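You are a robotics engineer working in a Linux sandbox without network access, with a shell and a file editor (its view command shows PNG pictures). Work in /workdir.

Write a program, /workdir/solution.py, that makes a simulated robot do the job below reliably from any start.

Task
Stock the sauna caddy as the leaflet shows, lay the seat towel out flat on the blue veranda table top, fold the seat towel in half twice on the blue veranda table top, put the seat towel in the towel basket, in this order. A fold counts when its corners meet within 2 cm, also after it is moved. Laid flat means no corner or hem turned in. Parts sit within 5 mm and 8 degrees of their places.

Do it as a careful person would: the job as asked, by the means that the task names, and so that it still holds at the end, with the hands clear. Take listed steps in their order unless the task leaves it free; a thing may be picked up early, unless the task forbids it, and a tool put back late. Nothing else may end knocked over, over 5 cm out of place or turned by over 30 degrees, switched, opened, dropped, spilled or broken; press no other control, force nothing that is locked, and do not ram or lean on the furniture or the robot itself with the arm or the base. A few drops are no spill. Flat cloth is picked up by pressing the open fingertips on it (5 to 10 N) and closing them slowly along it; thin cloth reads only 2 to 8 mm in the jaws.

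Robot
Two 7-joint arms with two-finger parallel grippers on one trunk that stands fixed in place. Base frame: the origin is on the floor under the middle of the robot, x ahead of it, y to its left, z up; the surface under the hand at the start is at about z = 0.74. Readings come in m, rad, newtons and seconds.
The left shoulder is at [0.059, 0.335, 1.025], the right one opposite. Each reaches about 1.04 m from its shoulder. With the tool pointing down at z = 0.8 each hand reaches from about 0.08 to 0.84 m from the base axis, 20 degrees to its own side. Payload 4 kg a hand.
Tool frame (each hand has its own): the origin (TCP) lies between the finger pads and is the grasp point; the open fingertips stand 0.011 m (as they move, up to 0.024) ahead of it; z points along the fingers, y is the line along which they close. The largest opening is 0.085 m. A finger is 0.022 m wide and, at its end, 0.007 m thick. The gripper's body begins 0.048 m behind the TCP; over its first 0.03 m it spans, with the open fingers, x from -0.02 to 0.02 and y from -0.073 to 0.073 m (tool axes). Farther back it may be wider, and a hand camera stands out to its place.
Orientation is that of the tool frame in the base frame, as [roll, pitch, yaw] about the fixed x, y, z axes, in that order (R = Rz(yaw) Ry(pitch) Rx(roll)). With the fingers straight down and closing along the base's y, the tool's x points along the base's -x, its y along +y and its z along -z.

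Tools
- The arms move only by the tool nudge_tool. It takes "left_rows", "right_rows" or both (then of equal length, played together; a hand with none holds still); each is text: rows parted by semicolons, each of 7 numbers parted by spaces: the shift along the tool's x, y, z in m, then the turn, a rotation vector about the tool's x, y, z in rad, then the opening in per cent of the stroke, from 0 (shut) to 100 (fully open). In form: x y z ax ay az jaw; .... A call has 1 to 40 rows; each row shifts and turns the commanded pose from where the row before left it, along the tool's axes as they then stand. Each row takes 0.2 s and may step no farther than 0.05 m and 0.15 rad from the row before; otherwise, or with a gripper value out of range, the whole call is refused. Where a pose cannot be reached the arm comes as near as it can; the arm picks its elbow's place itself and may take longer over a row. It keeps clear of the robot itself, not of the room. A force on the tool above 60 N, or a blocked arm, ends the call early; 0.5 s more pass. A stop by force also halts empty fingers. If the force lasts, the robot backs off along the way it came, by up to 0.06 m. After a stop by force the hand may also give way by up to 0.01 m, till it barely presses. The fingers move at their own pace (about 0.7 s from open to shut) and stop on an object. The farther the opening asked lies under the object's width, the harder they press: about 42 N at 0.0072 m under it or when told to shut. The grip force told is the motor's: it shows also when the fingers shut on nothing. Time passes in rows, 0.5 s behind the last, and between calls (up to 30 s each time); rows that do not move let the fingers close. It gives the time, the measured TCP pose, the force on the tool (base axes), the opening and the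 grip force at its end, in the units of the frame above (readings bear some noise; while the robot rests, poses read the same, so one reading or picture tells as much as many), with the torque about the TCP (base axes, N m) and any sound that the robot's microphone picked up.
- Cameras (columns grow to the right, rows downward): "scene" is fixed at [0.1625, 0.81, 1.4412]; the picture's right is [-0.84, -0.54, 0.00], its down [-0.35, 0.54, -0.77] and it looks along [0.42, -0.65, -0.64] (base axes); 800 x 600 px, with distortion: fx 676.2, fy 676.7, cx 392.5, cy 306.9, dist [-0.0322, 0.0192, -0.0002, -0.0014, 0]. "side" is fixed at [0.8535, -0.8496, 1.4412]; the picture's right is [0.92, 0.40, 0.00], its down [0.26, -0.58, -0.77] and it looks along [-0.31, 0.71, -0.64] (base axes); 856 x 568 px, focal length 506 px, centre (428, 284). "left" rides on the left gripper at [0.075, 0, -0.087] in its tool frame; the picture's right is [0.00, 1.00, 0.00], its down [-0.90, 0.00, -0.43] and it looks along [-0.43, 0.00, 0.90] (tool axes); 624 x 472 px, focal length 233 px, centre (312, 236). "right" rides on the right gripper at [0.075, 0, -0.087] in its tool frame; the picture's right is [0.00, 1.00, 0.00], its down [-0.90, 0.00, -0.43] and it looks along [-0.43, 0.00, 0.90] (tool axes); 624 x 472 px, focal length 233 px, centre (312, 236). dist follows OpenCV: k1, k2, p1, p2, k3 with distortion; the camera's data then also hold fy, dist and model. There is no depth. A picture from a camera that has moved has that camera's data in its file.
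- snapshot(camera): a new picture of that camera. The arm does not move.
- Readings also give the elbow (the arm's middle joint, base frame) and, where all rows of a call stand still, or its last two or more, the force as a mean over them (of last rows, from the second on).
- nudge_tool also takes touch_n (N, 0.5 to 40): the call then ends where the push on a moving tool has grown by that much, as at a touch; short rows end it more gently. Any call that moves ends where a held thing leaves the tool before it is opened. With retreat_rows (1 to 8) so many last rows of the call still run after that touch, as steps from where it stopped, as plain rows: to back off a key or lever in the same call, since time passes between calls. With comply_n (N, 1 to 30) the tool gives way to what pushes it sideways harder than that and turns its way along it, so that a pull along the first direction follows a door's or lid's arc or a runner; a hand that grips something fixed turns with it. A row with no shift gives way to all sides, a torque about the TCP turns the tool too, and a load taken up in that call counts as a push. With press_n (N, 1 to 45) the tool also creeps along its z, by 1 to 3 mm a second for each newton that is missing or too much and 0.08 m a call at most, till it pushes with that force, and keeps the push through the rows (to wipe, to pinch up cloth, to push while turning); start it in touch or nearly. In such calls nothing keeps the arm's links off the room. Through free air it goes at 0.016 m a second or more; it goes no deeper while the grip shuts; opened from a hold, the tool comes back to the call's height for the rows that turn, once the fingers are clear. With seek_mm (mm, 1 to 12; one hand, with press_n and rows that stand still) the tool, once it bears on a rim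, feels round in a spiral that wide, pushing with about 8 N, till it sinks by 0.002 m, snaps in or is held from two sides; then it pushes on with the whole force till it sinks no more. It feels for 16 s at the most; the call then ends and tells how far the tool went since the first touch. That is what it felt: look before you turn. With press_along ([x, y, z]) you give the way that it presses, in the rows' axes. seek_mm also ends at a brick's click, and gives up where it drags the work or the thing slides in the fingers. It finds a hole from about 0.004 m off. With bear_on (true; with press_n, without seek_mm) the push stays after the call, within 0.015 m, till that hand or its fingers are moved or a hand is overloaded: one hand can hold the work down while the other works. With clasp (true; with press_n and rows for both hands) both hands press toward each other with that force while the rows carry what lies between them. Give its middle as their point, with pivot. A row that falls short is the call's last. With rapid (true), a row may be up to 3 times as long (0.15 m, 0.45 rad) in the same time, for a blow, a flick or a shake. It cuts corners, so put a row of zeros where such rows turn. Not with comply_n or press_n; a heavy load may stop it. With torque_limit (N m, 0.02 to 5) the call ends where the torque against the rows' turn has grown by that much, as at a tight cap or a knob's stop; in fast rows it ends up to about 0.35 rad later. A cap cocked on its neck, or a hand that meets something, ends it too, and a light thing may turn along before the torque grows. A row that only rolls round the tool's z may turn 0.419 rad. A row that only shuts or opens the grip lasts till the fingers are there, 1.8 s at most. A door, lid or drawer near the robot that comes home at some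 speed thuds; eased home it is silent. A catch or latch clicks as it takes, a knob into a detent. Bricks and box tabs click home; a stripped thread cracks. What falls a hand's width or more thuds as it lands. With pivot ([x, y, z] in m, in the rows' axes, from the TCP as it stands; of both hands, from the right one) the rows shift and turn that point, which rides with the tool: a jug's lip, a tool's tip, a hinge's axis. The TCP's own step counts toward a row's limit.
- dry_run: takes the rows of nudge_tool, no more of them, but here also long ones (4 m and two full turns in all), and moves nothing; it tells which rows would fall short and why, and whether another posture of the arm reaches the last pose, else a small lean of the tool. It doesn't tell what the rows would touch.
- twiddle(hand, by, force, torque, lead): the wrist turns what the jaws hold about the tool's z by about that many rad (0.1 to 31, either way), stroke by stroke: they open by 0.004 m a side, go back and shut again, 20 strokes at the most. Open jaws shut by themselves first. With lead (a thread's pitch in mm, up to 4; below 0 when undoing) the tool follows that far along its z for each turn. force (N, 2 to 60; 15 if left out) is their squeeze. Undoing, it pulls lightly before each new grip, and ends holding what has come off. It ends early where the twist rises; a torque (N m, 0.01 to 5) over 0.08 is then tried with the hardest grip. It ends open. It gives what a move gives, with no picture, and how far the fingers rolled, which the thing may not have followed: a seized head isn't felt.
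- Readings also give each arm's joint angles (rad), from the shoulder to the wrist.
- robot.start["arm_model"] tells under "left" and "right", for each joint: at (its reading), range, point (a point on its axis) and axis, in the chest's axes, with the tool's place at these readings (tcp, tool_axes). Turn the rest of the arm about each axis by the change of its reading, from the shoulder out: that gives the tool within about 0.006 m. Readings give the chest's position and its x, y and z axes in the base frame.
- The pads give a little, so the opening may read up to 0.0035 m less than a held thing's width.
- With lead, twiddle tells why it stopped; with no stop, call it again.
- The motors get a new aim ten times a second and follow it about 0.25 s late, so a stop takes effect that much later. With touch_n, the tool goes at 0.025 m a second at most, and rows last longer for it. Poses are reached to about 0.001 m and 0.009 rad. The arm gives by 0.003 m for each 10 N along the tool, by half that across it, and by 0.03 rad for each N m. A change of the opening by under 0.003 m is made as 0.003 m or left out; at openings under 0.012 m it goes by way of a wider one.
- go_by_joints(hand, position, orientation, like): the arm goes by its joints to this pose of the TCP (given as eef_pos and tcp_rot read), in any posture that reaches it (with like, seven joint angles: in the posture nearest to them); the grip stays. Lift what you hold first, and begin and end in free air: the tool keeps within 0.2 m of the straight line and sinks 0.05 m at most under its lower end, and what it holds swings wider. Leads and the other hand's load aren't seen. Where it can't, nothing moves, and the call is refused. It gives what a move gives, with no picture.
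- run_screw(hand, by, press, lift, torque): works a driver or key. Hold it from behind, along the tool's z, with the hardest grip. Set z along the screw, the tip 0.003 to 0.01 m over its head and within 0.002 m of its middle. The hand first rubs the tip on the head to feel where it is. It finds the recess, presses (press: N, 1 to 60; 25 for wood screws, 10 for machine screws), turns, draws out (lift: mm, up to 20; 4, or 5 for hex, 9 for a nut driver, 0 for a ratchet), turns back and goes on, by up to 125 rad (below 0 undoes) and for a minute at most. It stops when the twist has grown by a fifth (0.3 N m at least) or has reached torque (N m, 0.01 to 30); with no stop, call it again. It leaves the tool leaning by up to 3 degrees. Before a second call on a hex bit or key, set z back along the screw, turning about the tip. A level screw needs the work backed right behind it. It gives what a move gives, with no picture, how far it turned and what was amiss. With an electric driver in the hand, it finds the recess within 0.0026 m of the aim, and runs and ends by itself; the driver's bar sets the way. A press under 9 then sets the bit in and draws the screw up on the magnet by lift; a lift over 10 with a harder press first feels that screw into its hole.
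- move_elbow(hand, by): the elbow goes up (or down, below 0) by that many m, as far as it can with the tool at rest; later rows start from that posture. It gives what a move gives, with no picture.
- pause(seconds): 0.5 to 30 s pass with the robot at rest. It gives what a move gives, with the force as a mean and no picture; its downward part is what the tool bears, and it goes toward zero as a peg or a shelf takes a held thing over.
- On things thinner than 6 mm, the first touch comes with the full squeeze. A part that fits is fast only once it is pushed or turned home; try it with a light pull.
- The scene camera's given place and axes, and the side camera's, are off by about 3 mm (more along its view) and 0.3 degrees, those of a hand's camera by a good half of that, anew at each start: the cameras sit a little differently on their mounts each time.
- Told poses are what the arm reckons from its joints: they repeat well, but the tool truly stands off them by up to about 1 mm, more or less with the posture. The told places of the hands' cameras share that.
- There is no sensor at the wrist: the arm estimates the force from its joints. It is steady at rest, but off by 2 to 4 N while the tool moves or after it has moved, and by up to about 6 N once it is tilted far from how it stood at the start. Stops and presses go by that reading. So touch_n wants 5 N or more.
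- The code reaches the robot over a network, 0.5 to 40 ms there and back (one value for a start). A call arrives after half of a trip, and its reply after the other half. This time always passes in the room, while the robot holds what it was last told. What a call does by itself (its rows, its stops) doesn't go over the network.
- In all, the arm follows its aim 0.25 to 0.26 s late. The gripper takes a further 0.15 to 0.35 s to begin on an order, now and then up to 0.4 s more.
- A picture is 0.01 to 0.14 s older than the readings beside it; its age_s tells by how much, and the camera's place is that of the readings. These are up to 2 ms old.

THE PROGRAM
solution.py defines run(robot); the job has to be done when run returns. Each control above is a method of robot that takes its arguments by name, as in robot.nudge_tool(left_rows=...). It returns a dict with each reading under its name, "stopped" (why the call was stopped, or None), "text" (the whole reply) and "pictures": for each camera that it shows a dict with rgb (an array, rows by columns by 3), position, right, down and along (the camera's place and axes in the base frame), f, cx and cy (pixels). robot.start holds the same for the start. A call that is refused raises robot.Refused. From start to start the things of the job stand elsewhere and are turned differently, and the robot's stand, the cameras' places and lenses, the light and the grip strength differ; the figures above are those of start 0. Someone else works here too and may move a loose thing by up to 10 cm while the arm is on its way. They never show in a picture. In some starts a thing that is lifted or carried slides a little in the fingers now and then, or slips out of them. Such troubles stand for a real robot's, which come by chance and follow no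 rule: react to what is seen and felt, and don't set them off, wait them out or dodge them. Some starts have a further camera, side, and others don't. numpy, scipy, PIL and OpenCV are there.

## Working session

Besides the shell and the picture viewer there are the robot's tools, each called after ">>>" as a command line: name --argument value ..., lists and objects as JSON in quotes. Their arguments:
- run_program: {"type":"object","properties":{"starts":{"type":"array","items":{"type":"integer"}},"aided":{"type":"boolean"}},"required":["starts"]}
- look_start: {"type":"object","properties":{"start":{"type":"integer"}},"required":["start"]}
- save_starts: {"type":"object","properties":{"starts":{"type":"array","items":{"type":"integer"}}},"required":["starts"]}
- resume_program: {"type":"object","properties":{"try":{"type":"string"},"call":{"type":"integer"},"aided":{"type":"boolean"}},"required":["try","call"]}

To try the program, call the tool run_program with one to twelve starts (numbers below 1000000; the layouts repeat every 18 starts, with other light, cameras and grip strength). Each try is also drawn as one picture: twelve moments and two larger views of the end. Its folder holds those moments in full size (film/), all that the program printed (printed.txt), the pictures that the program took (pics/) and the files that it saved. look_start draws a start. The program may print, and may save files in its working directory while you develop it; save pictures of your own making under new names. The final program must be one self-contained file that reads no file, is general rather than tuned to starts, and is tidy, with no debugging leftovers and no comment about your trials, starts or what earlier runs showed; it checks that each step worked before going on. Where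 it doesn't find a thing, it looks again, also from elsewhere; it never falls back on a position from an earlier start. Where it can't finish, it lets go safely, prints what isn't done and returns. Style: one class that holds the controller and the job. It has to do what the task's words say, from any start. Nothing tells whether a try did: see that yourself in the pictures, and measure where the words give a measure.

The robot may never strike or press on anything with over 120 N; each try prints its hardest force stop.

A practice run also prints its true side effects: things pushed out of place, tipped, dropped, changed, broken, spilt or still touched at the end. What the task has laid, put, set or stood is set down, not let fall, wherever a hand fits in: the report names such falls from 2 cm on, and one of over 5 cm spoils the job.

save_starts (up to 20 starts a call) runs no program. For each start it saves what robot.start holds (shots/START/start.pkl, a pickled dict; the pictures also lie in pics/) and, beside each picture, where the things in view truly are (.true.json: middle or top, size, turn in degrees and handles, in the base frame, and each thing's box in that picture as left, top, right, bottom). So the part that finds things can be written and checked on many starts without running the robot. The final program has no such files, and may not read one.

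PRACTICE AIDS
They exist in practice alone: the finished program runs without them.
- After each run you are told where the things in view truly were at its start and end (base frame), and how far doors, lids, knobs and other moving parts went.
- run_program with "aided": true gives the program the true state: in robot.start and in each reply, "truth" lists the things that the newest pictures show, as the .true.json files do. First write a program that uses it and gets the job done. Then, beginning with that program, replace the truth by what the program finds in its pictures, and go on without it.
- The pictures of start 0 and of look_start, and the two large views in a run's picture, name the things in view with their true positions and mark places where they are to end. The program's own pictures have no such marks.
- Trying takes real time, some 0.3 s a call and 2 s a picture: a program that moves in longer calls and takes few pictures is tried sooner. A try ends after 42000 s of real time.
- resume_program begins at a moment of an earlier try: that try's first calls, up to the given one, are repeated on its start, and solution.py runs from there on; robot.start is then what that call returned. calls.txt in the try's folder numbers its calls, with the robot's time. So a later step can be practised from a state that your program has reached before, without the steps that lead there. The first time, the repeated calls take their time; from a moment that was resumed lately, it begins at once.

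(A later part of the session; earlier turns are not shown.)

```bash
cd /workdir/dev; sed -n 970,1290p core.py
```

```text
    # ---- seeing the towel ----

    def room(self, points):
        """How far table points lie from the front edge, the basket, the caddy and the leaflet."""
        def from_box(frame, size):
            return np.linalg.norm(np.maximum(np.abs(within(frame, points)) - np.array(size[:2]) / 2, 0), axis=-1)

        stand = np.r_[placed(self.leaflet, (0.2, 0.0)), self.leaflet[2]]
        return np.stack([points[..., 0] - self.front, from_box(self.basket, BASKET), from_box(self.caddy, CADDY_SIZE),
                         from_box(stand, (0.4, LEAFLET[1]))], -1)

    def look_down(self, hand, place, z):
        """A picture of the table round a place, at which the fingers point from a height."""
        away = unit(place - SHOULDER[hand][:2])
        yaw = SIDE[hand] * max(0.0, SIDE[hand] * bearing(away) + 0.25)
        for back in np.arange(0, 0.3, 0.01):
            pose = self.leaning(hand, place - back * away, z - TABLE, yaw, STROKE)
            if (z - TABLE) * np.linalg.norm(tool_axes(pose)[:2, 2]) < back + 0.005:
                break
        self.go(hand, pose, rest=2)
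        return self.look(hand)

    def find_site(self):
        """Find the basket and the table's edge, and choose where the towel is to lie. Returns whether that worked."""
        for turn in range(4):
            shift = 0.05 * min(turn, 1) * heading(2.4 * turn)
            views = [self.look_down("right", shift + place, 1.12) for place in ((0.36, -0.2), (0.55, -0.3))]
            front, (basket, contrast) = table_front(views[0]), find_basket(views)
            self.note("front", front, "basket", basket, round(contrast, 2))
            if front is not None and contrast > 0.4:
                self.front, self.basket = front, basket
                sites = plane_grid((0.35, -0.25), (0.65, 0.25), 0.005).reshape(-1, 2)
                spare = self.room(sites[:, None] + spaced(SQUARE * TOWEL[::-1], 0.02)).min(1) - (0.055, 0.08, 0.09, 0.06)
                crowding = np.sum(np.minimum(spare, 0) ** 2, axis=1) + 0.02 * np.sum((sites - (0.48, 0.0)) ** 2, axis=1)
                self.site = sites[np.argmin(crowding)]
                self.note("site", self.site, spare[np.argmin(crowding)])
                self.park("right")
                return True
        return False

    def map_towel(self, view):
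        grid = plane_grid((self.front, self.basket[1] - 0.1), (self.front + TABLE_DEPTH - 0.05, self.caddy[1] + 0.1), CELL)
        return map_cloth(view, grid, np.all(self.room(grid) > (0.005, 0.008, 0.008, 0.008), axis=-1))

    def see_towel(self, place, z=1.13):
        """Look at the towel, from higher up or farther aside until all of it shows."""
        cloth = None
        for turn in range(4):
            cloth = self.map_towel(self.look_down("left", place + (0.01, 0.0), min(z + 0.04 * turn, 1.2)))
            if cloth is None:
                place = self.site + 0.12 * heading(2.4 * turn)
            elif cloth.cut:
                place = (cloth.outline.min(0) + cloth.outline.max(0)) / 2
            else:
                break
        return cloth

    # ---- handling the towel ----

    def leaning(self, hand, place, lift, yaw, gap, tilt=(0.0, 0.0), other=None):
        """The most upright reachable pose with the fingertips over a place, clear of the other arm if its pose is given.

        Near the table both fingertips stay equally high, but for a tilt that is asked."""
        azimuth = bearing(np.subtract(place, SHOULDER[hand][:2]))
        yaw = azimuth + SIDE[hand] * np.clip(SIDE[hand] * (yaw - azimuth), 0.13, 5.4)
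        away = heading(azimuth - yaw) * np.sign(np.linalg.norm(place - SHOULDER[hand][:2]) - 0.35)
        ways = [unit(away * (1, 0)), away] if lift < 0.03 and gap > 0.037 else [away]
        for way, lean in ((way, lean) for way in ways for lean in np.arange(0, 0.6 if way[1] == 0 else 1.2, 0.02)):
            ahead, aside = np.sin(lean) * way + tilt @ spin(yaw)
            pose = Pose(0, 0, 0, yaw, np.arcsin(np.clip(ahead / np.sqrt(1 - aside ** 2), -1, 1)), np.arcsin(aside), gap)
            axes = tool_axes(pose)
            tips = raised(place, TABLE + lift + np.abs(axes[2, :2]) @ (0.011, gap / 2 + 0.005))
            pose = Pose(*(tips - tip_reach(gap) * axes[:, 2]), *pose[3:])
            clear = other is None or cdist([wrist(pose)], forearm(OTHER[hand], other)).min() > 0.115
            if clear and self.spare_reach(hand, pose) > 0.012:
                break
        return pose

    def nearest_yaw(self, hand, place, way):
        """The yaw nearest to the hand's own in which its fingers close along a way."""
        yaws = [self.wrist_yaw(hand, place, bearing(way) + turn) for turn in (np.pi / 2, -np.pi / 2)]
        return sorted(yaws, key=lambda choice: abs(choice[0] - self.goal[hand].yaw) + 10 * (choice[1] < 0))[0][0]

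    def fits(self, hand, pose):
        """Whether a hand reaches a pose and has room there."""
        posts = self.obstacles(None)
        posts = posts[np.linalg.norm(posts[:, :2] - pose[:2], axis=1) < 0.2]
        return self.spare_reach(hand, pose) > 0.01 and self.clearance(pose, box_points(hand_boxes(pose.gap), 0.02), posts) > 0.004

    def apart(self, *poses):
        """The least distance between the hands in two poses."""
        one, other = (pose[:3] + box_points(hand_boxes(pose.gap), 0.025) @ tool_axes(pose).T for pose in poses)
        return cdist(one, other).min()

    def park(self, *hands):
        """Take empty hands up and out of the way."""
        paths = {}
        for hand in hands:
            now = self.goal[hand]
            paths[hand] = [now if now.z > 0.88 else self.leaning(hand, now[:2], 0.13, now.yaw, now.gap),
                           self.park_pose(hand)._replace(gap=STROKE)]
        if not self.move(paths):
            for hand in hands:
                self.home(hand)

    def hands_at(self, hold, gap):
        places = {hand: hold[:2] + SIDE[hand] * hold.span / 2 * heading(hold.angle) for hand in SIDE}
        poses = {}
        for hand in sorted(SIDE, key=lambda hand: -places[hand][0]):
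            tilt = hold.tilt * forward(hold) - SIDE[hand] * 3 * max(0.0, 0.17 - hold.span) * heading(hold.angle)
            poses[hand] = self.leaning(hand, places[hand], hold.lift, hold.angle + self.twist[hand], gap, tilt, poses.get(OTHER[hand]))
        return {hand: poses[hand] for hand in SIDE}

    def carry(self, *holds, gap=0.0, pace=0.04, **options):
        """Lead both hands together through some holds. Returns whether they arrived."""
        steps = []
        for hold in holds:
            change = np.subtract(hold, self.hold)
            count = int(np.ceil(max((np.linalg.norm(change[:3]) + abs(change[4]) / 2) / pace, abs(change[3]) / 0.1, 1)))
            steps += [self.hands_at(Hold(*(self.hold + change * (k + 1) / count)), gap) for k in range(count)]
            self.hold = hold
        return self.move({hand: [step[hand] for step in steps] for hand in SIDE}, **options)

    def measure_hold(self):
        """Take the hold from where the shut fingertips are."""
        self.hold = hold_between(*(place + tip_reach(0) * axes[:, 2] - TABLE * UP for place, axes in map(self.tool, SIDE)))

    def grips(self, *hands):
        return all(self.goal[hand].gap == 0 and self.width(hand) > 0.0007 for hand in hands)

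    def pinch(self, poses, drift=(0.0, 0.0), most=STROKE):
        """Close the fingertips slowly along the cloth and ease it off the table. Returns whether all hands have cloth.

        With a drift, the hands move that way as they close, so that the fingers on that side stand still."""
        closing = {}
        for hand, pose in poses.items():
            self.go(hand, pose._replace(z=pose.z - 0.006), touch_n=6)
            self.note("touch", hand, np.round(pose, 3), round(self.tool(hand)[0][2] - pose.z, 4))
            gaps = np.linspace(pose.gap, 0.0, 1 + round(pose.gap / 0.0056))
            late = np.r_[gaps[0], gaps[:-1]]  # the fingers follow a row behind the arm
            sag = np.abs(tool_axes(pose)[2, 1:]) @ [late / 2, [tip_reach(gap) for gap in late]]
            levels = self.tool(hand)[0][2] - 0.0035 + 0.8 * (sag - sag[0])
            places = pose[:2] + np.outer(pose.gap - late, drift) / 2 + np.outer(np.arange(len(gaps)) % 2, 0.001 * heading(pose.yaw))
            closing[hand] = [Pose(*place, z, *pose[3:6], gap) for place, z, gap in zip(places, levels, gaps)]
        self.move(closing, rest=3)
        self.note("shut", [(self.width(hand), self.state[hand + "_ft_force"]) for hand in poses])
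        if max(map(self.width, poses)) > most:
            self.peek(*poses)
            return False
        self.move({hand: [path[-1]._replace(z=path[-1].z + rise) for rise in np.geomspace(0.0015, 0.02, 9)]
                   for hand, path in closing.items()}, rest=1)
        self.note("eased", [self.width(hand) for hand in poses])
        self.peek(*poses)
        return self.grips(*poses)

    def turn_up(self, at, floor=LAYER):
        """Turn a hem up like a page and take it by its faces. Returns whether all hands have cloth.

        The inner finger pins the cloth while the outer one lifts its edge. `at` gives the hands' poses
        by their distance inside the hem, their height, their inward tilt and their opening."""
        def poses(outer, inner, lift, rise):
            lean = rise / np.hypot(inner - outer + 0.007, rise)
            return at((outer + inner) / 2, lift, -lean, (inner - outer) / np.sqrt(1 - lean ** 2))

        pin, clear = self.JPIN, floor + 0.002
        steps = [(outer, pin, min(z, floor) - 0.003 - 0.1 * z, z - floor) for outer, z in PAGE_TURN]
        steps += [(LIP + 0.002, pin, clear, 0.005)] + [(LIP, inner, clear, 0.0) for inner in np.arange(pin - 0.004, LIP + 0.003, -0.006)]
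        steps = [poses(*step) for step in steps + [(LIP + 0.002, LIP + 0.002, clear, 0.0)] * 3]
        steps += [at(LIP + 0.002, clear + rise, 0.0, 0.0) for rise in (0.0, 0.0, 0.003, 0.008, 0.015)]
        first = poses(PAGE_TURN[0][0], pin, 0.0, -floor)
        if not self.move({hand: [pose._replace(z=pose.z + 0.025)] for hand, pose in first.items()}, rest=1):
            return False
        paths = {}
        for hand, pose in first.items():
            self.go(hand, pose._replace(z=pose.z - 0.006), touch_n=6)
            level = self.tool(hand)[0][2] - pose.z
            self.note("level", hand, round(level, 4))
            paths[hand] = [late[hand]._replace(z=late[hand].z + level, gap=step[hand].gap) for late, step in zip(steps[:1] + steps, steps)]
        self.move(paths, rest=1)
        self.note("eased", [self.width(hand) for hand in first])
        self.peek(*first)
        return self.grips(*first)

    def drop(self, *hands):
        """Open the fingers where they are and leave."""
        self.move({hand: [self.goal[hand]._replace(z=self.goal[hand].z + 0.001, gap=0.03)] for hand in hands}, rest=3)
        self.park(*hands)

    def pinch_tip(self, hand, tip, inward):
        """Pinch the cloth just inside a tip of its outline, and deeper in if that fails."""
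        for depth in (0.02, 0.035, 0.06):
            place = tip + depth * inward
            pose = self.leaning(hand, place, 0.0, self.nearest_yaw(hand, place, inward), 0.04)
            if self.fits(hand, pose) and pose.x > self.front + 0.015 and self.apart(pose, self.goal[OTHER[hand]]) > 0.03:
                above = self.leaning(hand, place, 0.14, pose.yaw, pose.gap)
                if self.go(hand, above, pose._replace(z=pose.z + 0.04)) and self.pinch({hand: pose}):
                    return True
                self.set_gap(hand, 0.04, rest=2)
                self.go(hand, above)
        return False

    def choose_twist(self, holds, gap):
        """Turn each hand's camera inward or outward, so that both have room in some holds. Returns whether they do."""
        options = {hand: [] for hand in SIDE}
        for halves in range(-1, 4):
            self.twist = {hand: SIDE[hand] * np.pi * halves for hand in SIDE}
            for hand in SIDE:
                poses = [self.hands_at(hold, gap)[hand] for hold in holds]
                strain = max(abs(pose.yaw - hold.angle - self.twist[hand]) for pose, hold in zip(poses, holds))
                if strain < 0.5 and all(self.fits(hand, pose) for pose in poses):
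                    options[hand].append((self.twist[hand], 0.05 * strain + 0.0005 * halves, poses))
        best = -np.inf
        for (left, left_cost, left_poses), (right, right_cost, right_poses) in product(*options.values()):
            apart = min(0.05, *map(self.apart, left_poses, right_poses))
            if apart > 0.02 and apart - left_cost - right_cost > best:
                best, self.twist = apart - left_cost - right_cost, {"left": left, "right": right}
        return best > -np.inf

    def plan_lay(self, grip, gap, end, way, length, sweep):
        """The holds that lift cloth till a length hangs free, draw it down along a way to an end and sweep on from there.

        Returns None where the hands have no room."""
        high = Hold(*(end[:2] - (length + 0.035) * way), length + 0.05, end.angle, grip.span)
        holds = [grip, Hold(*(2 * np.array(grip[:2]) + high[:2]) / 3, high.lift, grip.angle, grip.span), high,
                 high._replace(lift=length + 0.012), shifted(high, 0.05 * way)._replace(lift=length - 0.012),
                 shifted(end, -0.02 * way, 0.022), end] + [shifted(end, ahead * way)._replace(lift=lift) for ahead, lift in sweep]
        if grip.x - grip.span / 2 * abs(np.cos(grip.angle)) > self.front + 0.012 and self.choose_twist(holds, gap):
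            return holds
        self.note("no room", np.round(grip, 3), np.round(end, 3))
        return None

    def take_hem(self, hold, inward):
        """Take a hem at both places of a hold. Returns whether both jaws have cloth."""
        def at(along, lift, tilt, gap):
            return self.hands_at(shifted(hold, along * inward, lift)._replace(tilt=tilt * np.sign(inward @ forward(hold))), gap)

        gap = self.JPIN - PAGE_TURN[0][0]
        self.park(*SIDE)
        self.hold = Hold(0.45, 0.0, 0.25, np.pi / 2, 0.5)
        ready = self.move({hand: [pose] for hand, pose in self.hands_at(self.hold, gap).items()})
        ready = ready and self.carry(shifted(hold, LIP * inward, 0.14), gap=gap)
        self.hold = shifted(hold, LIP * inward, 0.02)
        return ready and self.turn_up(at)

    def hang(self, *holds):
        """Lift the pinched cloth through some holds and let it come to rest. Returns whether both hands still have it."""
        hung = self.carry(self.hold._replace(lift=0.05), *holds, rest=5) and self.grips(*SIDE)
        self.note("hung", hung, [self.width(hand) for hand in SIDE])
        self.true_corners("hung")
        return hung

    def fling(self, way):
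        """Draw hanging cloth along a way so briskly that its free hem lands behind. Returns whether the hands got there."""
        holds = [shifted(self.hold, ahead * way, -down) for ahead, down in self.FLING]
        self.hold = holds[-1]
        return self.move({hand: [self.hands_at(hold, 0.0)[hand] for hold in holds] for hand in SIDE}, pace=0.149, rapid=True)

    def lay(self, holds, inward, way, briskly):
        """Carry out a planned lay, if the jaws catch the cloth."""
        if not self.take_hem(holds[0], inward):
            self.drop(*SIDE)
        elif self.hang(*holds[1:4]) and (self.fling(way) if briskly else self.carry(holds[4])) and self.carry(*holds[5:7]):
            self.release(*holds[7:])
        else:
            self.abandon()

    def release(self, hold, *sweep):
        """Open the fingers on the way to a hold, sweep on through more holds, and leave."""
        self.true_corners("down")
        self.carry(hold, gap=0.03, rest=3)
        if sweep:
            self.carry(*sweep, gap=0.03, pace=0.012)
        self.carry(self.hold._replace(lift=0.15, tilt=0.0), gap=0.03)
        self.park(*SIDE)

    def abandon(self):
        """Set down in the clear whatever the hands still hold."""
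        holding = [hand for hand in SIDE if self.grips(hand)]
        if holding and all(self.goal[hand].gap == 0 for hand in SIDE):
            self.measure_hold()
            aside = sum(SIDE[hand] for hand in holding) * self.hold.span / 2
            self.carry(self.hold._replace(lift=max(self.hold.lift, 0.25)),
                       Hold(self.site[0], self.site[1] - aside / 2, 0.4, np.pi / 2, self.hold.span))
        if len(holding) == 2:
            self.carry(Hold(self.site[0] + 0.08, self.site[1], 0.02, np.pi / 2, min(self.hold.span, 0.3)))
        elif holding:
            hand = holding[0]
            self.park(OTHER[hand])
            self.go(hand, *(self.leaning(hand, self.site + (ahead, SIDE[hand] * aside), lift, 0.0, 0.0)
                            for ahead, aside, lift in ((0.0, -0.05, 0.4), (0.05, 0.12, 0.02))))
        self.drop(*SIDE)

    def draw_out(self, hand):
        """Hang the towel from one hand, draw it along the table, and pinch its tail with the other hand."""
        way = np.array([0.0, SIDE[hand]])
        here, line = np.array(self.goal[hand][:2]), self.site + (0.02, 0.0)
        self.go(OTHER[hand], self.park_pose(OTHER[hand])._replace(y=line[1] - 0.45 * SIDE[hand], yaw=-0.6 * SIDE[hand]))
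        self.go(hand, self.leaning(hand, (2 * here + line) / 3, 0.2, self.goal[hand].yaw, 0.0),
                self.leaning(hand, line - 0.18 * way, 0.55, 0.0, 0.0), rest=4)
        if not self.grips(hand):
            return False
        self.go(hand, *(self.leaning(hand, line + along * way, lift, 0.0, 0.0) for along, lift in ((0.0, 0.4), (0.19, 0.19), (0.23, 0.16))),
                pace=0.035)
        cloth = self.map_towel(self.look_down(OTHER[hand], line - 0.16 * way + (0.03, 0.0), 1.02)) if self.grips(hand) else None
        self.tell("kite")
        if cloth is None:
            return False
        tail = find_tip(cloth, -way)
        corners = [corner for corner in find_corners(cloth) if (corner[0] - tail[0]) @ way < 0.05]
        self.note("corners", np.round(corners, 3).tolist())
        return self.pinch_tip(OTHER[hand], *min(corners or [tail], key=lambda corner: corner[0] @ way))

    def stretch(self):
        """Lift the towel by both hands and part them until it is taut. Returns whether both still have it."""
        self.measure_hold()
        self.twist = {hand: np.pi * np.round(self.goal[hand].yaw / np.pi) - np.pi / 2 for hand in SIDE}
        place = np.array(self.goal["left"][:2]), np.array(self.goal["right"][:2])
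        self.move({hand: [self.leaning(hand, at, 0.17, self.twist[hand] + self.hold.angle, 0.0)] for hand, at in zip(SIDE, place)})
        self.hold = self.hold._replace(lift=0.17)
        if self.grips(*SIDE) and self.carry(Hold(*self.site, 0.3, np.pi / 2, min(self.hold.span, 0.3))):
            self.carry(self.hold._replace(span=0.51), touch_n=5)
```

```bash
cd /workdir/dev; sed -n 1290,1590p core.py; cat j2.py; cat devjob.py
```

```text
            self.carry(self.hold._replace(span=0.51), touch_n=5)
            self.measure_hold()
            self.note("span", self.hold.span)
            self.carry(self.hold._replace(span=self.hold.span - 0.012))
        return self.grips(*SIDE)

    def open_heap(self, cloth, turn):
        """Take the towel by a tip and by the corner that then hangs lowest, and lay it down stretched between them."""
        middle = cloth.outline.mean(0)
        tips = sorted((find_tip(cloth, heading(angle)) for angle in np.arange(0, 2 * np.pi, np.pi / 8)),
                      key=lambda found: -np.linalg.norm(found[0] - middle))
        corners = sorted(find_corners(cloth), key=lambda found: bluntness(cloth, found[0], (0.018, 0.035, 0.05)))
        tips = [(tip, inward) for tip, inward in corners[turn % 3 // 2:] + tips[2 * (turn % 4):]
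                if np.all(self.room(tip + 0.02 * inward) > (0.02, 0.06, 0.07, 0.05))]
        tip, inward = tips[0] if tips else (middle, unit(self.site - middle))
        hand = "left" if tip[1] > middle[1] else "right"
        self.park(*SIDE)
        if not self.pinch_tip(hand, tip, inward):
            return self.park(hand)
        for passes in range(3):
            if not (self.draw_out(hand) and self.stretch()):
                return self.abandon()
            if self.hold.span > 0.36 or passes == 2:
                break
            self.carry(self.hold._replace(lift=0.06, span=min(self.hold.span, 0.28)))
            self.drop(hand)
            hand = OTHER[hand]
        line = self.site + (0.11, 0.0) + np.arange(-0.3, 0.3, 0.005)[:, None] * (0, 1)
        free = line[np.all(self.room(line) > (0.0, 0.075, 0.085, 0.045), axis=1) | (np.abs(line - self.site)[:, 1] < 0.15)]
        end = Hold(*free.mean(0), 0.008, np.pi / 2, min(self.hold.span, np.ptp(free[:, 1])))
        if not self.carry(shifted(end, (-0.3, 0.0), 0.31)._replace(span=self.hold.span), shifted(end, (-0.12, 0.0), 0.12), end, pace=0.03):
            return self.abandon()
        self.release(end)

    def lay_by_hem(self, hem, flip):
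        """Take a hem with both hands and lay the towel out behind it, turned over or not. Returns whether there was room."""
        line = hem.line
        inward = leftward(line[-1] - line[0])
        ends = [spaced(way, self.MARGIN)[1] for way in (line, line[::-1])]
        right, left = sorted(ends, key=lambda end: end[1] + 0.4 * end[0] * (line[0, 1] + line[-1, 1]) / 2)
        grip = hold_between(*raised([left, right], 0.0))
        inward = forward(grip) * np.sign(inward @ forward(grip))
        if hem.drop == TOWEL[1]:
            angle, way = np.pi / 2, heading(0.0 if flip == (inward[0] > 0) else np.pi)
        else:
            angle = 0.0 if left[0] > right[0] else np.pi
            way = heading(angle + np.pi / 2)
        flip = (way @ heading(angle - np.pi / 2)) * (inward @ forward(grip)) > 0
        for short in LIP + np.array([0.0, 0.02, 0.04]):
            end = Hold(*(self.site + (hem.drop / 2 - short) * way), 0.01, angle, grip.span)
            holds = self.plan_lay(grip, 0.04, end, way, hem.drop - LIP, self.SWEEP0)
            if holds is not None:
                self.note("LAY", "j", "flip" if flip else "keep", way.round(), hem.drop)
                self.last_held, self.flipped = np.array(end[:2]), flip
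                self.lay(holds, inward, way, self.BRISK[int(flip)])
                return True
        return False

    def stroke(self, hand, tip, way, floor):
        """The poses of a pinned stroke toward a tip, by opening, push and slope; None where the hand has no room."""
        for swerve, turn in product((0.0, 0.35, -0.35, 0.7, -0.7), (0.0, np.pi)):
            along = way @ spin(swerve)
            yaw, slack = self.wrist_yaw(hand, tip, self.nearest_yaw(hand, tip, along) + turn)

            def pose(gap, lift, rise):
                return self.leaning(hand, tip + (gap / 2 - PIN) * along, floor + lift + min(rise, 0.0), yaw, gap,
                                    rise / np.hypot(gap + 0.007, rise) * along)

            if slack > 0.08 and (floor or all(self.fits(hand, pose(gap, 0.0, 0.004)) for gap in (0.014, STROKE))):
                return pose
        return None

    def iron(self, tips, floor=0.0):
        """Flatten tips of the cloth: one finger pins it, and as the jaws open the other one skims outward over the tip.

        `tips` has, for each hand, the point where a tip belongs, the way outward, and how deep it is turned in.
        The outer finger rises as it meets a turned-in tip, to turn it like a page, and ends by pressing it down."""
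        strokes = {hand: self.stroke(hand, tip, way, floor) for hand, (tip, way, _) in tips.items()}
        strokes = {hand: pose for hand, pose in strokes.items() if pose}
        self.note("iron", list(strokes), [round(1000 * tips[hand][2]) for hand in strokes])
        gaps = np.arange(0.012, PIN - 0.004, 0.004)
        if not strokes or not self.move({hand: [pose(gaps[0], lift, SKIM) for lift in (0.1, 0.03)]
                                         for hand, pose in strokes.items()}, rest=1):
            return
        paths = {}
        for hand, pose in strokes.items():
            self.go(hand, pose(gaps[0], -0.004, SKIM), touch_n=6)
            level = self.tool(hand)[0][2] - pose(gaps[0], 0.0, SKIM).z - 0.002
            self.note("level", hand, round(level + 0.002, 4))
            cut = tips[hand][2]
            rises = np.interp(gaps + 0.007 - PIN + 2 * cut, (0.003, 0.012), (self.LOW, 0.011)) if cut else np.full(len(gaps), SKIM)
            steps = list(zip(gaps, rises)) + [(gaps[-1], rise) for rise in (rises[-1], SKIM, 0.0, -0.003, -0.005, -0.005)]
            steps += [(gaps[-1] - shut, -0.005) for shut in self.ARCH] + [(gaps[-1] - self.ARCH[-1], rise) for rise in (-0.005, SKIM)]
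            paths[hand] = [pose(gap, level, rise)._replace(gap=next_gap) for (gap, rise), (next_gap, _) in zip(steps[:1] + steps, steps)]
        self.move(paths, rest=2)
        self.peek(*strokes)
        for lift in (0.03, 0.1):
            self.move({hand: [pose(steps[-1][0], lift, SKIM)] for hand, pose in strokes.items()})

    def smooth(self, cloth, corners, least):
        """Iron those corners of the flat towel that lack some least length, two at a time."""
        self.park(*SIDE)
        for edge in edges(corners, heading(0.0)):
            cuts = cdist(edge, cloth.outline).min(1)
            self.iron({hand: (tip, unit(np.sign(within(np.r_[corners.mean(0), bearing(edge[1] - edge[0])], tip)) @ spin(-bearing(edge[1] - edge[0]))),
                              max(cut, 0.014) * (cut > 0.007))
                       for hand, tip, cut in zip(("right", "left"), edge, cuts) if cut >= least})
            self.peek(*SIDE)
        self.park(*SIDE)

    def lies_as(self, cloth, size, stray, misfit):
        """The corners, long side first, if the cloth lies as a rectangle of a size within some limits; otherwise None."""
        if cloth is None or cloth.cut:
            return None
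        corners, strayed = fit_sheet(cloth)
        sides = np.linalg.norm(np.roll(corners, -1, 0) - corners, axis=1)
        first = int(sides[0] + sides[2] < sides[1] + sides[3])
        errors = np.roll(sides, -first) - np.tile(size, 2)
        self.note("sheet", np.round(errors * 1000), "stray", round(strayed * 1000, 1), "area", round(cloth.area / np.prod(size), 3))
        return np.roll(corners, -first, 0) if strayed < stray and np.abs(errors).max() < misfit else None

    def spread(self, cloth, turn, flip):
        """Open the towel further: by a hem where one shows, otherwise by its tips."""
        def cost(hem):
            again = np.linalg.norm(hem.line[[0, -1]].mean(0) - self.last_held) < 0.09
            return 0.15 * (again != self.flipped) - hem.merit + flip * (0.5 * (hem.drop == TOWEL[0]) - 2 * hem.line[:, 0].mean())

        hems = sorted(find_hems(cloth) if self.stalled < 3 else [], key=cost)
        self.note("hems", [(np.round(hem.line[[0, -1]], 3).tolist(), round(hem.merit, 2)) for hem in hems[:3]])
        if any(self.lay_by_hem(hem, flip) or self.lay_by_hem(hem, not flip) and not flip for hem in hems[:8]):
            self.stalled = self.stalled + 1 if cloth.area < 0.75 * np.prod(TOWEL) else 0
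        else:
            self.stalled = 0
            self.open_heap(cloth, turn)

    def fold_lip(self, grips, floor):
        """Turn an edge up and lay it over. `grips` has a point of the edge and its goal for each hand.

        Returns whether the jaws caught it and kept it to the end."""
        ways = {hand: unit(goal - edge) for hand, (edge, goal) in grips.items()}
        yaws = {hand: self.nearest_yaw(hand, (edge + goal) / 2, ways[hand]) for hand, (edge, goal) in grips.items()}
        flap = np.mean([np.linalg.norm(goal - edge) for edge, goal in grips.values()]) / 2 - LIP

        def at(along, lift, tilt, gap, share=0.0):
            return {hand: self.leaning(hand, edge + share * (goal - edge) + along * ways[hand], lift, yaws[hand], gap, tilt * ways[hand])
                    for hand, (edge, goal) in grips.items()}

        def lead(*points, **options):
            return self.move({hand: [at(*point)[hand] for point in points] for hand in grips}, **options)

        self.park(*SIDE)
        if not (lead((LIP, 0.12, 0.0, 0.058)) and self.turn_up(at, floor)):
            self.drop(*grips)
            return False
        self.true_corners("pinched")
        held = lead(*((-flap * np.cos(swing), 0.85 * flap * np.sin(swing), 0.0, 0.0, 0.5) for swing in np.arange(0.5, 2.4, 0.3)),
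                    pace=0.03, rest=1) and self.grips(*grips)
        down = 2 * floor + 0.005
        held = lead((-LIP - 0.012, 0.035, 0.0, 0.0, 1), (-LIP, down, 0.0, 0.0, 1), pace=0.015, rest=1) and held
        self.true_corners("down")
        self.peek(*grips)
        lead((0.012 - LIP, down, 0.0, 0.028, 1), rest=3)
        lead((0.034 - LIP, down, 0.0, 0.028, 1), pace=0.012)
        lead((0.034 - LIP, 0.1, 0.0, 0.028, 1))
        self.true_corners("left")
        return held

    def fold(self, grips, least, sweep):
        """Pinch an edge and lay it over. `grips` has a point of the edge and its goal for each hand.

        Returns whether the jaws caught the least thickness and kept it to the end."""
        ways = {hand: unit(goal - edge) for hand, (edge, goal) in grips.items()}
        yaws = {hand: self.nearest_yaw(hand, (edge + goal) / 2, ways[hand]) for hand, (edge, goal) in grips.items()}
        depth, gap, down = self.DEPTH, self.DEPTH + 0.012, sweep[0][1]
        flap = np.mean([np.linalg.norm(goal - edge) for edge, goal in grips.values()]) / 2 - depth

        def at(hand, share, along, lift, tilt, gap=0.0):
            edge, goal = grips[hand]
            return self.leaning(hand, edge + share * (goal - edge) + along * ways[hand], lift, yaws[hand], gap, tilt * ways[hand])

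        def lead(*points, **options):
            return self.move({hand: [at(hand, *point) for point in points] for hand in grips}, **options)

        self.park(*SIDE)
        ready = lead(*((0, depth - gap / 2, lift, 0.05, gap) for lift in (0.12, 0.025)), rest=1)
        if not (ready and self.pinch({hand: at(hand, 0, depth - gap / 2, 0.0, 0.05, gap) for hand in grips}, unit(sum(ways.values())), 0.009)
                and min(map(self.width, grips)) > least):
            self.drop(*grips)
            return False
        self.true_corners("pinched")
        held = lead(*((0.5, -flap * np.cos(swing), 0.85 * flap * np.sin(swing), LEAN * max(0.0, swing - 1.2) / 1.1)
                      for swing in np.arange(0.5, 2.4, 0.3)), pace=0.03, rest=1) and self.grips(*grips)
        held = lead((1, -depth - 0.012, 0.035, LEAN), (1, -depth, down, LEAN), pace=0.015, rest=1) and held
        self.true_corners("down")
        self.peek(*grips)
        lead((1, sweep[0][0] - depth, down, LEAN, 0.028), rest=3)
        self.peek(*grips)
        lead(*((1, ahead - depth, lift, LEAN, 0.028) for ahead, lift in sweep[1:]), pace=0.012)
        lead((1, sweep[-1][0] - depth, 0.1, 0.0, 0.028))
        self.true_corners("left")
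        return held

    def fold_first(self, corners):
        """Bring the flat towel's far edge over to the near one with both hands."""
        moving, goal = edges(corners, heading(np.pi))
        way = unit(goal.mean(0) - moving.mean(0))
        if self.fold_lip({hand: (inset(moving, end * self.INSET1), inset(goal, end * (self.INSET1 - self.TAUT)) + self.SKEW * leftward(way) + self.OVER1 * way)
                          for hand, end in SIDE.items()}, LAYER):
            self.iron({hand: (tip, unit(way - SIDE[hand] * leftward(way)), 0.0) for hand, tip in zip(SIDE, goal)}, LAYER)
        self.park(*SIDE)

    def fold_second(self, corners):
        """Bring the halved towel's left end over to the right one."""
        moving, goal = edges(corners, heading(-np.pi / 2))
        way = unit(goal.mean(0) - moving.mean(0))
        grips = {"left": (inset(moving, self.INSET2), inset(goal, self.INSET2) + self.ASIDE * leftward(way) + self.OVER2 * way)}
        if self.fold_lip(grips, 2 * LAYER) if self.LIP2 else self.fold(grips, 0.0038, self.SWEEP2):
            self.iron({"left": (goal[0], unit(way - self.DIAG * leftward(way)), 0.0)}, 2 * LAYER)
        self.park(*SIDE)

    def stow(self, corners):
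        """Pinch the folded towel's four corners together and tow it by them over the rim, steering it square with the basket."""
        tip = corners[np.argmin(corners.sum(1))]
        way, depth, gap = unit(tip - corners.mean(0)), 0.06, 0.074
        grip = tip - depth * way
        yaw = self.wrist_yaw("right", grip, bearing(way) - np.pi / 2)[0]
        pose = self.leaning("right", grip + gap / 2 * way, 0.0, yaw, gap, -0.06 * way)
        self.park("left")
        ready = self.go("right", *(pose._replace(z=pose.z + lift) for lift in (0.1, 0.025)), rest=1)
        if not (ready and self.pinch({"right": pose}, -way, 0.009) and self.width("right") > 0.004):
            self.drop("right")
            return False
        self.true_corners("pinched")
        along = heading(self.basket[2] - bearing(TOWEL))
        end = self.basket[:2] + (np.hypot(*TOWEL) / 4 - depth - 0.003) * along
        points, turns = plan_tow(grip, way, end, along, self.front + 0.03)
        done = np.r_[0, np.cumsum(np.linalg.norm(np.diff(points, axis=0), axis=1))]
        lifts = np.minimum(np.interp(done, (0, 0.03, 0.1), (0.03, 0.06, 0.09)),
                           np.interp(done[-1] - done, (0, 0.015, 0.07, 0.15), (0.025, 0.035, 0.065, 0.09)))
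        self.note("tow", round(np.degrees(bearing(along))), round(np.degrees(bearing(way) + turns[-1])), np.round(points[::6], 3).tolist())
        path = [self.leaning("right", point, lift, yaw + turn, 0.0) for point, turn, lift in zip(points, turns, lifts)]
        held = self.go("right", *path[:9], pace=0.02)
        self.true_corners("third")
        held = self.go("right", *path[9:17], pace=0.02)
        self.true_corners("two")
        held = self.go("right", *path[17:], pace=0.02) and self.grips("right")
        self.true_corners("down")
        along = way @ spin(-turns[-1])
        for ahead, lift, tilt, gap in ((0.0, 0.02, LEAN, 0.0), (0.008, 0.02, LEAN, 0.036), (0.008, 0.085, 0.0, 0.036)):
            self.go("right", self.leaning("right", end + ahead * along, lift, path[-1].yaw, gap, tilt * along), rest=2)
        self.true_corners("left")
        if held:
            self.iron({"right": (end + 0.056 * along, along, 0.0)}, 0.005)
        self.park("right")
        return held

    def tend_towel(self, stage=HEAPED):
        """Spread, fold and stow the towel, going by how it lies after each step. Returns whether it ends in the basket."""
        place = self.site
        for turn in range(self.ROUNDS):
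            cloth = self.see_towel(place, 1.13 if stage < QUARTERED else 1.0)
            self.tell("round")
            if cloth is None:
                continue
            place = self.site
            quarter = self.lies_as(cloth, np.array(TOWEL) / 2, 0.025, 0.03) if stage >= QUARTERED else None
            half = self.lies_as(cloth, (TOWEL[0], TOWEL[1] / 2), 0.015, 0.018) if stage >= HALVED and quarter is None else None
            whole = self.lies_as(cloth, TOWEL, *((0.008, 0.012) if stage >= SMOOTHED else (0.035, 0.025))) if quarter is None and half is None else None
            if quarter is not None:
                self.inspect("quarter", quarter)
                self.note("STEP stow")
                if self.stow(quarter):
                    return True
            elif half is not None:
                self.inspect("half", half)
                self.note("STEP second")
                self.fold_second(half)
                stage, place = QUARTERED, half.mean(0) - (0.0, 0.1)
            elif whole is not None and stage >= SMOOTHED:
                self.inspect("flat", whole)
                self.note("STEP first")
                self.fold_first(whole)
                stage, place = HALVED, whole.mean(0) - (0.08, 0.0)
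            elif whole is not None:
                self.note("STEP smooth")
                self.smooth(whole)
                stage = SMOOTHED
            else:
                self.note("STEP spread")
                self.spread(cloth, turn)
                stage = HEAPED
        return False


def run(robot):
    pass
"""lip lays and folds from a resumed state"""
from whole import *
def main(j):
    k = counter(); v = VARIANTS[k % len(VARIANTS)]
    j.restore(v.get('FROM', '012_start11')); j.__dict__.update(v); j.note('VAR', v); place = j.site
    for step in v['DO'].split() + ['']:
        cloth = j.see_towel(place); j.tell('round')
        if step in ('flip', 'keep'): j.spread(cloth, 0, step == 'flip')
        if step == 'smooth': j.smooth(cloth, j.lies_as(cloth, TOWEL, 0.06, 0.06), 0.0)
        if step == 'first': j.fold_first(j.lies_as(cloth, TOWEL, 0.06, 0.06)); j.inspect('half', None)
        if step == 'second': j.fold_second(j.lies_as(cloth, (TOWEL[0], TOWEL[1] / 2), 0.06, 0.06)); j.inspect('quarter', None)
        if step == 'stow' and j.stow(j.lies_as(cloth, np.array(TOWEL) / 2, 0.06, 0.06)): return j.finish()
VARIANTS = eval(open('/workdir/dev/variants.txt').read())
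run = guard(main, W)
import sys, pickle, time, json, traceback
sys.path.insert(0, '/workdir/dev')
from core import *
import core
np.set_printoptions(suppress=True, linewidth=200, precision=4)
NAMES = {'first can': 'berry cordial can', 'second can': 'berry cordial can', 'green bottle': 'green scent bottle', 'brown bottle': 'brown scent bottle',
         'grey bottle': 'grey scent bottle', 'balm pot': 'foot balm pot', 'soap': 'round yellow soap', 'brush': 'round bath brush'}

def watchdog(limit):
    """Ends a practice try that takes too long."""
    import threading, os, signal, faulthandler
    def late(*a): raise TimeoutError('watchdog')
    try:
        signal.signal(signal.SIGALRM, late); signal.alarm(int(limit))
    except ValueError:
        pass
    t = threading.Timer(limit + 120, lambda: os._exit(3)); t.daemon = True; t.start()

class Spy:
    """Logs every call of the robot."""
    def __init__(s, robot):
        s._r = robot; s.start = robot.start; s.Refused = robot.Refused; s.n = 0; s.truth = robot.start.get('truth'); s.t = robot.start.get('t', 0)
        s.f = open('log.txt', 'w', buffering=1); s.t0 = time.time()
    def __getattr__(s, name):
        fn = getattr(s._r, name)
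        def call(**kw):
            r = fn(**kw); s.n += 1
            if r.get('truth') and (name == 'snapshot' or not s.truth): s.truth = r['truth']
            s.t = r.get('t', s.t)
            if r.get('stopped') and 'as much as was asked' not in r['stopped']: print(f'  [{s.n}] STOP', r['stopped'][:200], file=s.f)
            for l in r['text'].split('\n'):
                if name != 'dry_run' and any(k in l for k in ('out of reach', 'sound', 'heard', 'thud', 'click')): print(f'  [{s.n}] !!', l[:200], file=s.f)
            return r
        return call

class Dev(SaunaJob):
    LIMIT = 3300
    def __init__(s, robot):
        s.views = []; watchdog(s.LIMIT)
        super().__init__(Spy(robot))
    def note(s, *a):
        print(f'[{s.robot.n} v{len(s.views) - 1} t{s.robot.t:.0f} r{time.time() - s.robot.t0:.0f}]', *a, file=s.robot.f)
    def look(s, hand):
        v = super().look(hand)
        s.views.append(dict(hand=hand, tool=v['tool'], gap=s.width(hand), truth=s.robot.truth, mount=s.mount[hand].copy(), n=s.robot.n, goal=dict(s.goal),
                            tools={h: s.tool(h) for h in SIDE}, by=sys._getframe(1).f_code.co_name))
        v['index'] = len(s.views) - 1; s.save()
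        return v
    def save(s):
        pickle.dump(s.views, open('views.pkl', 'wb'))
    def things(s, name):
        return [t for t in s.robot.truth if t['name'] == name] if s.robot.truth else []
```

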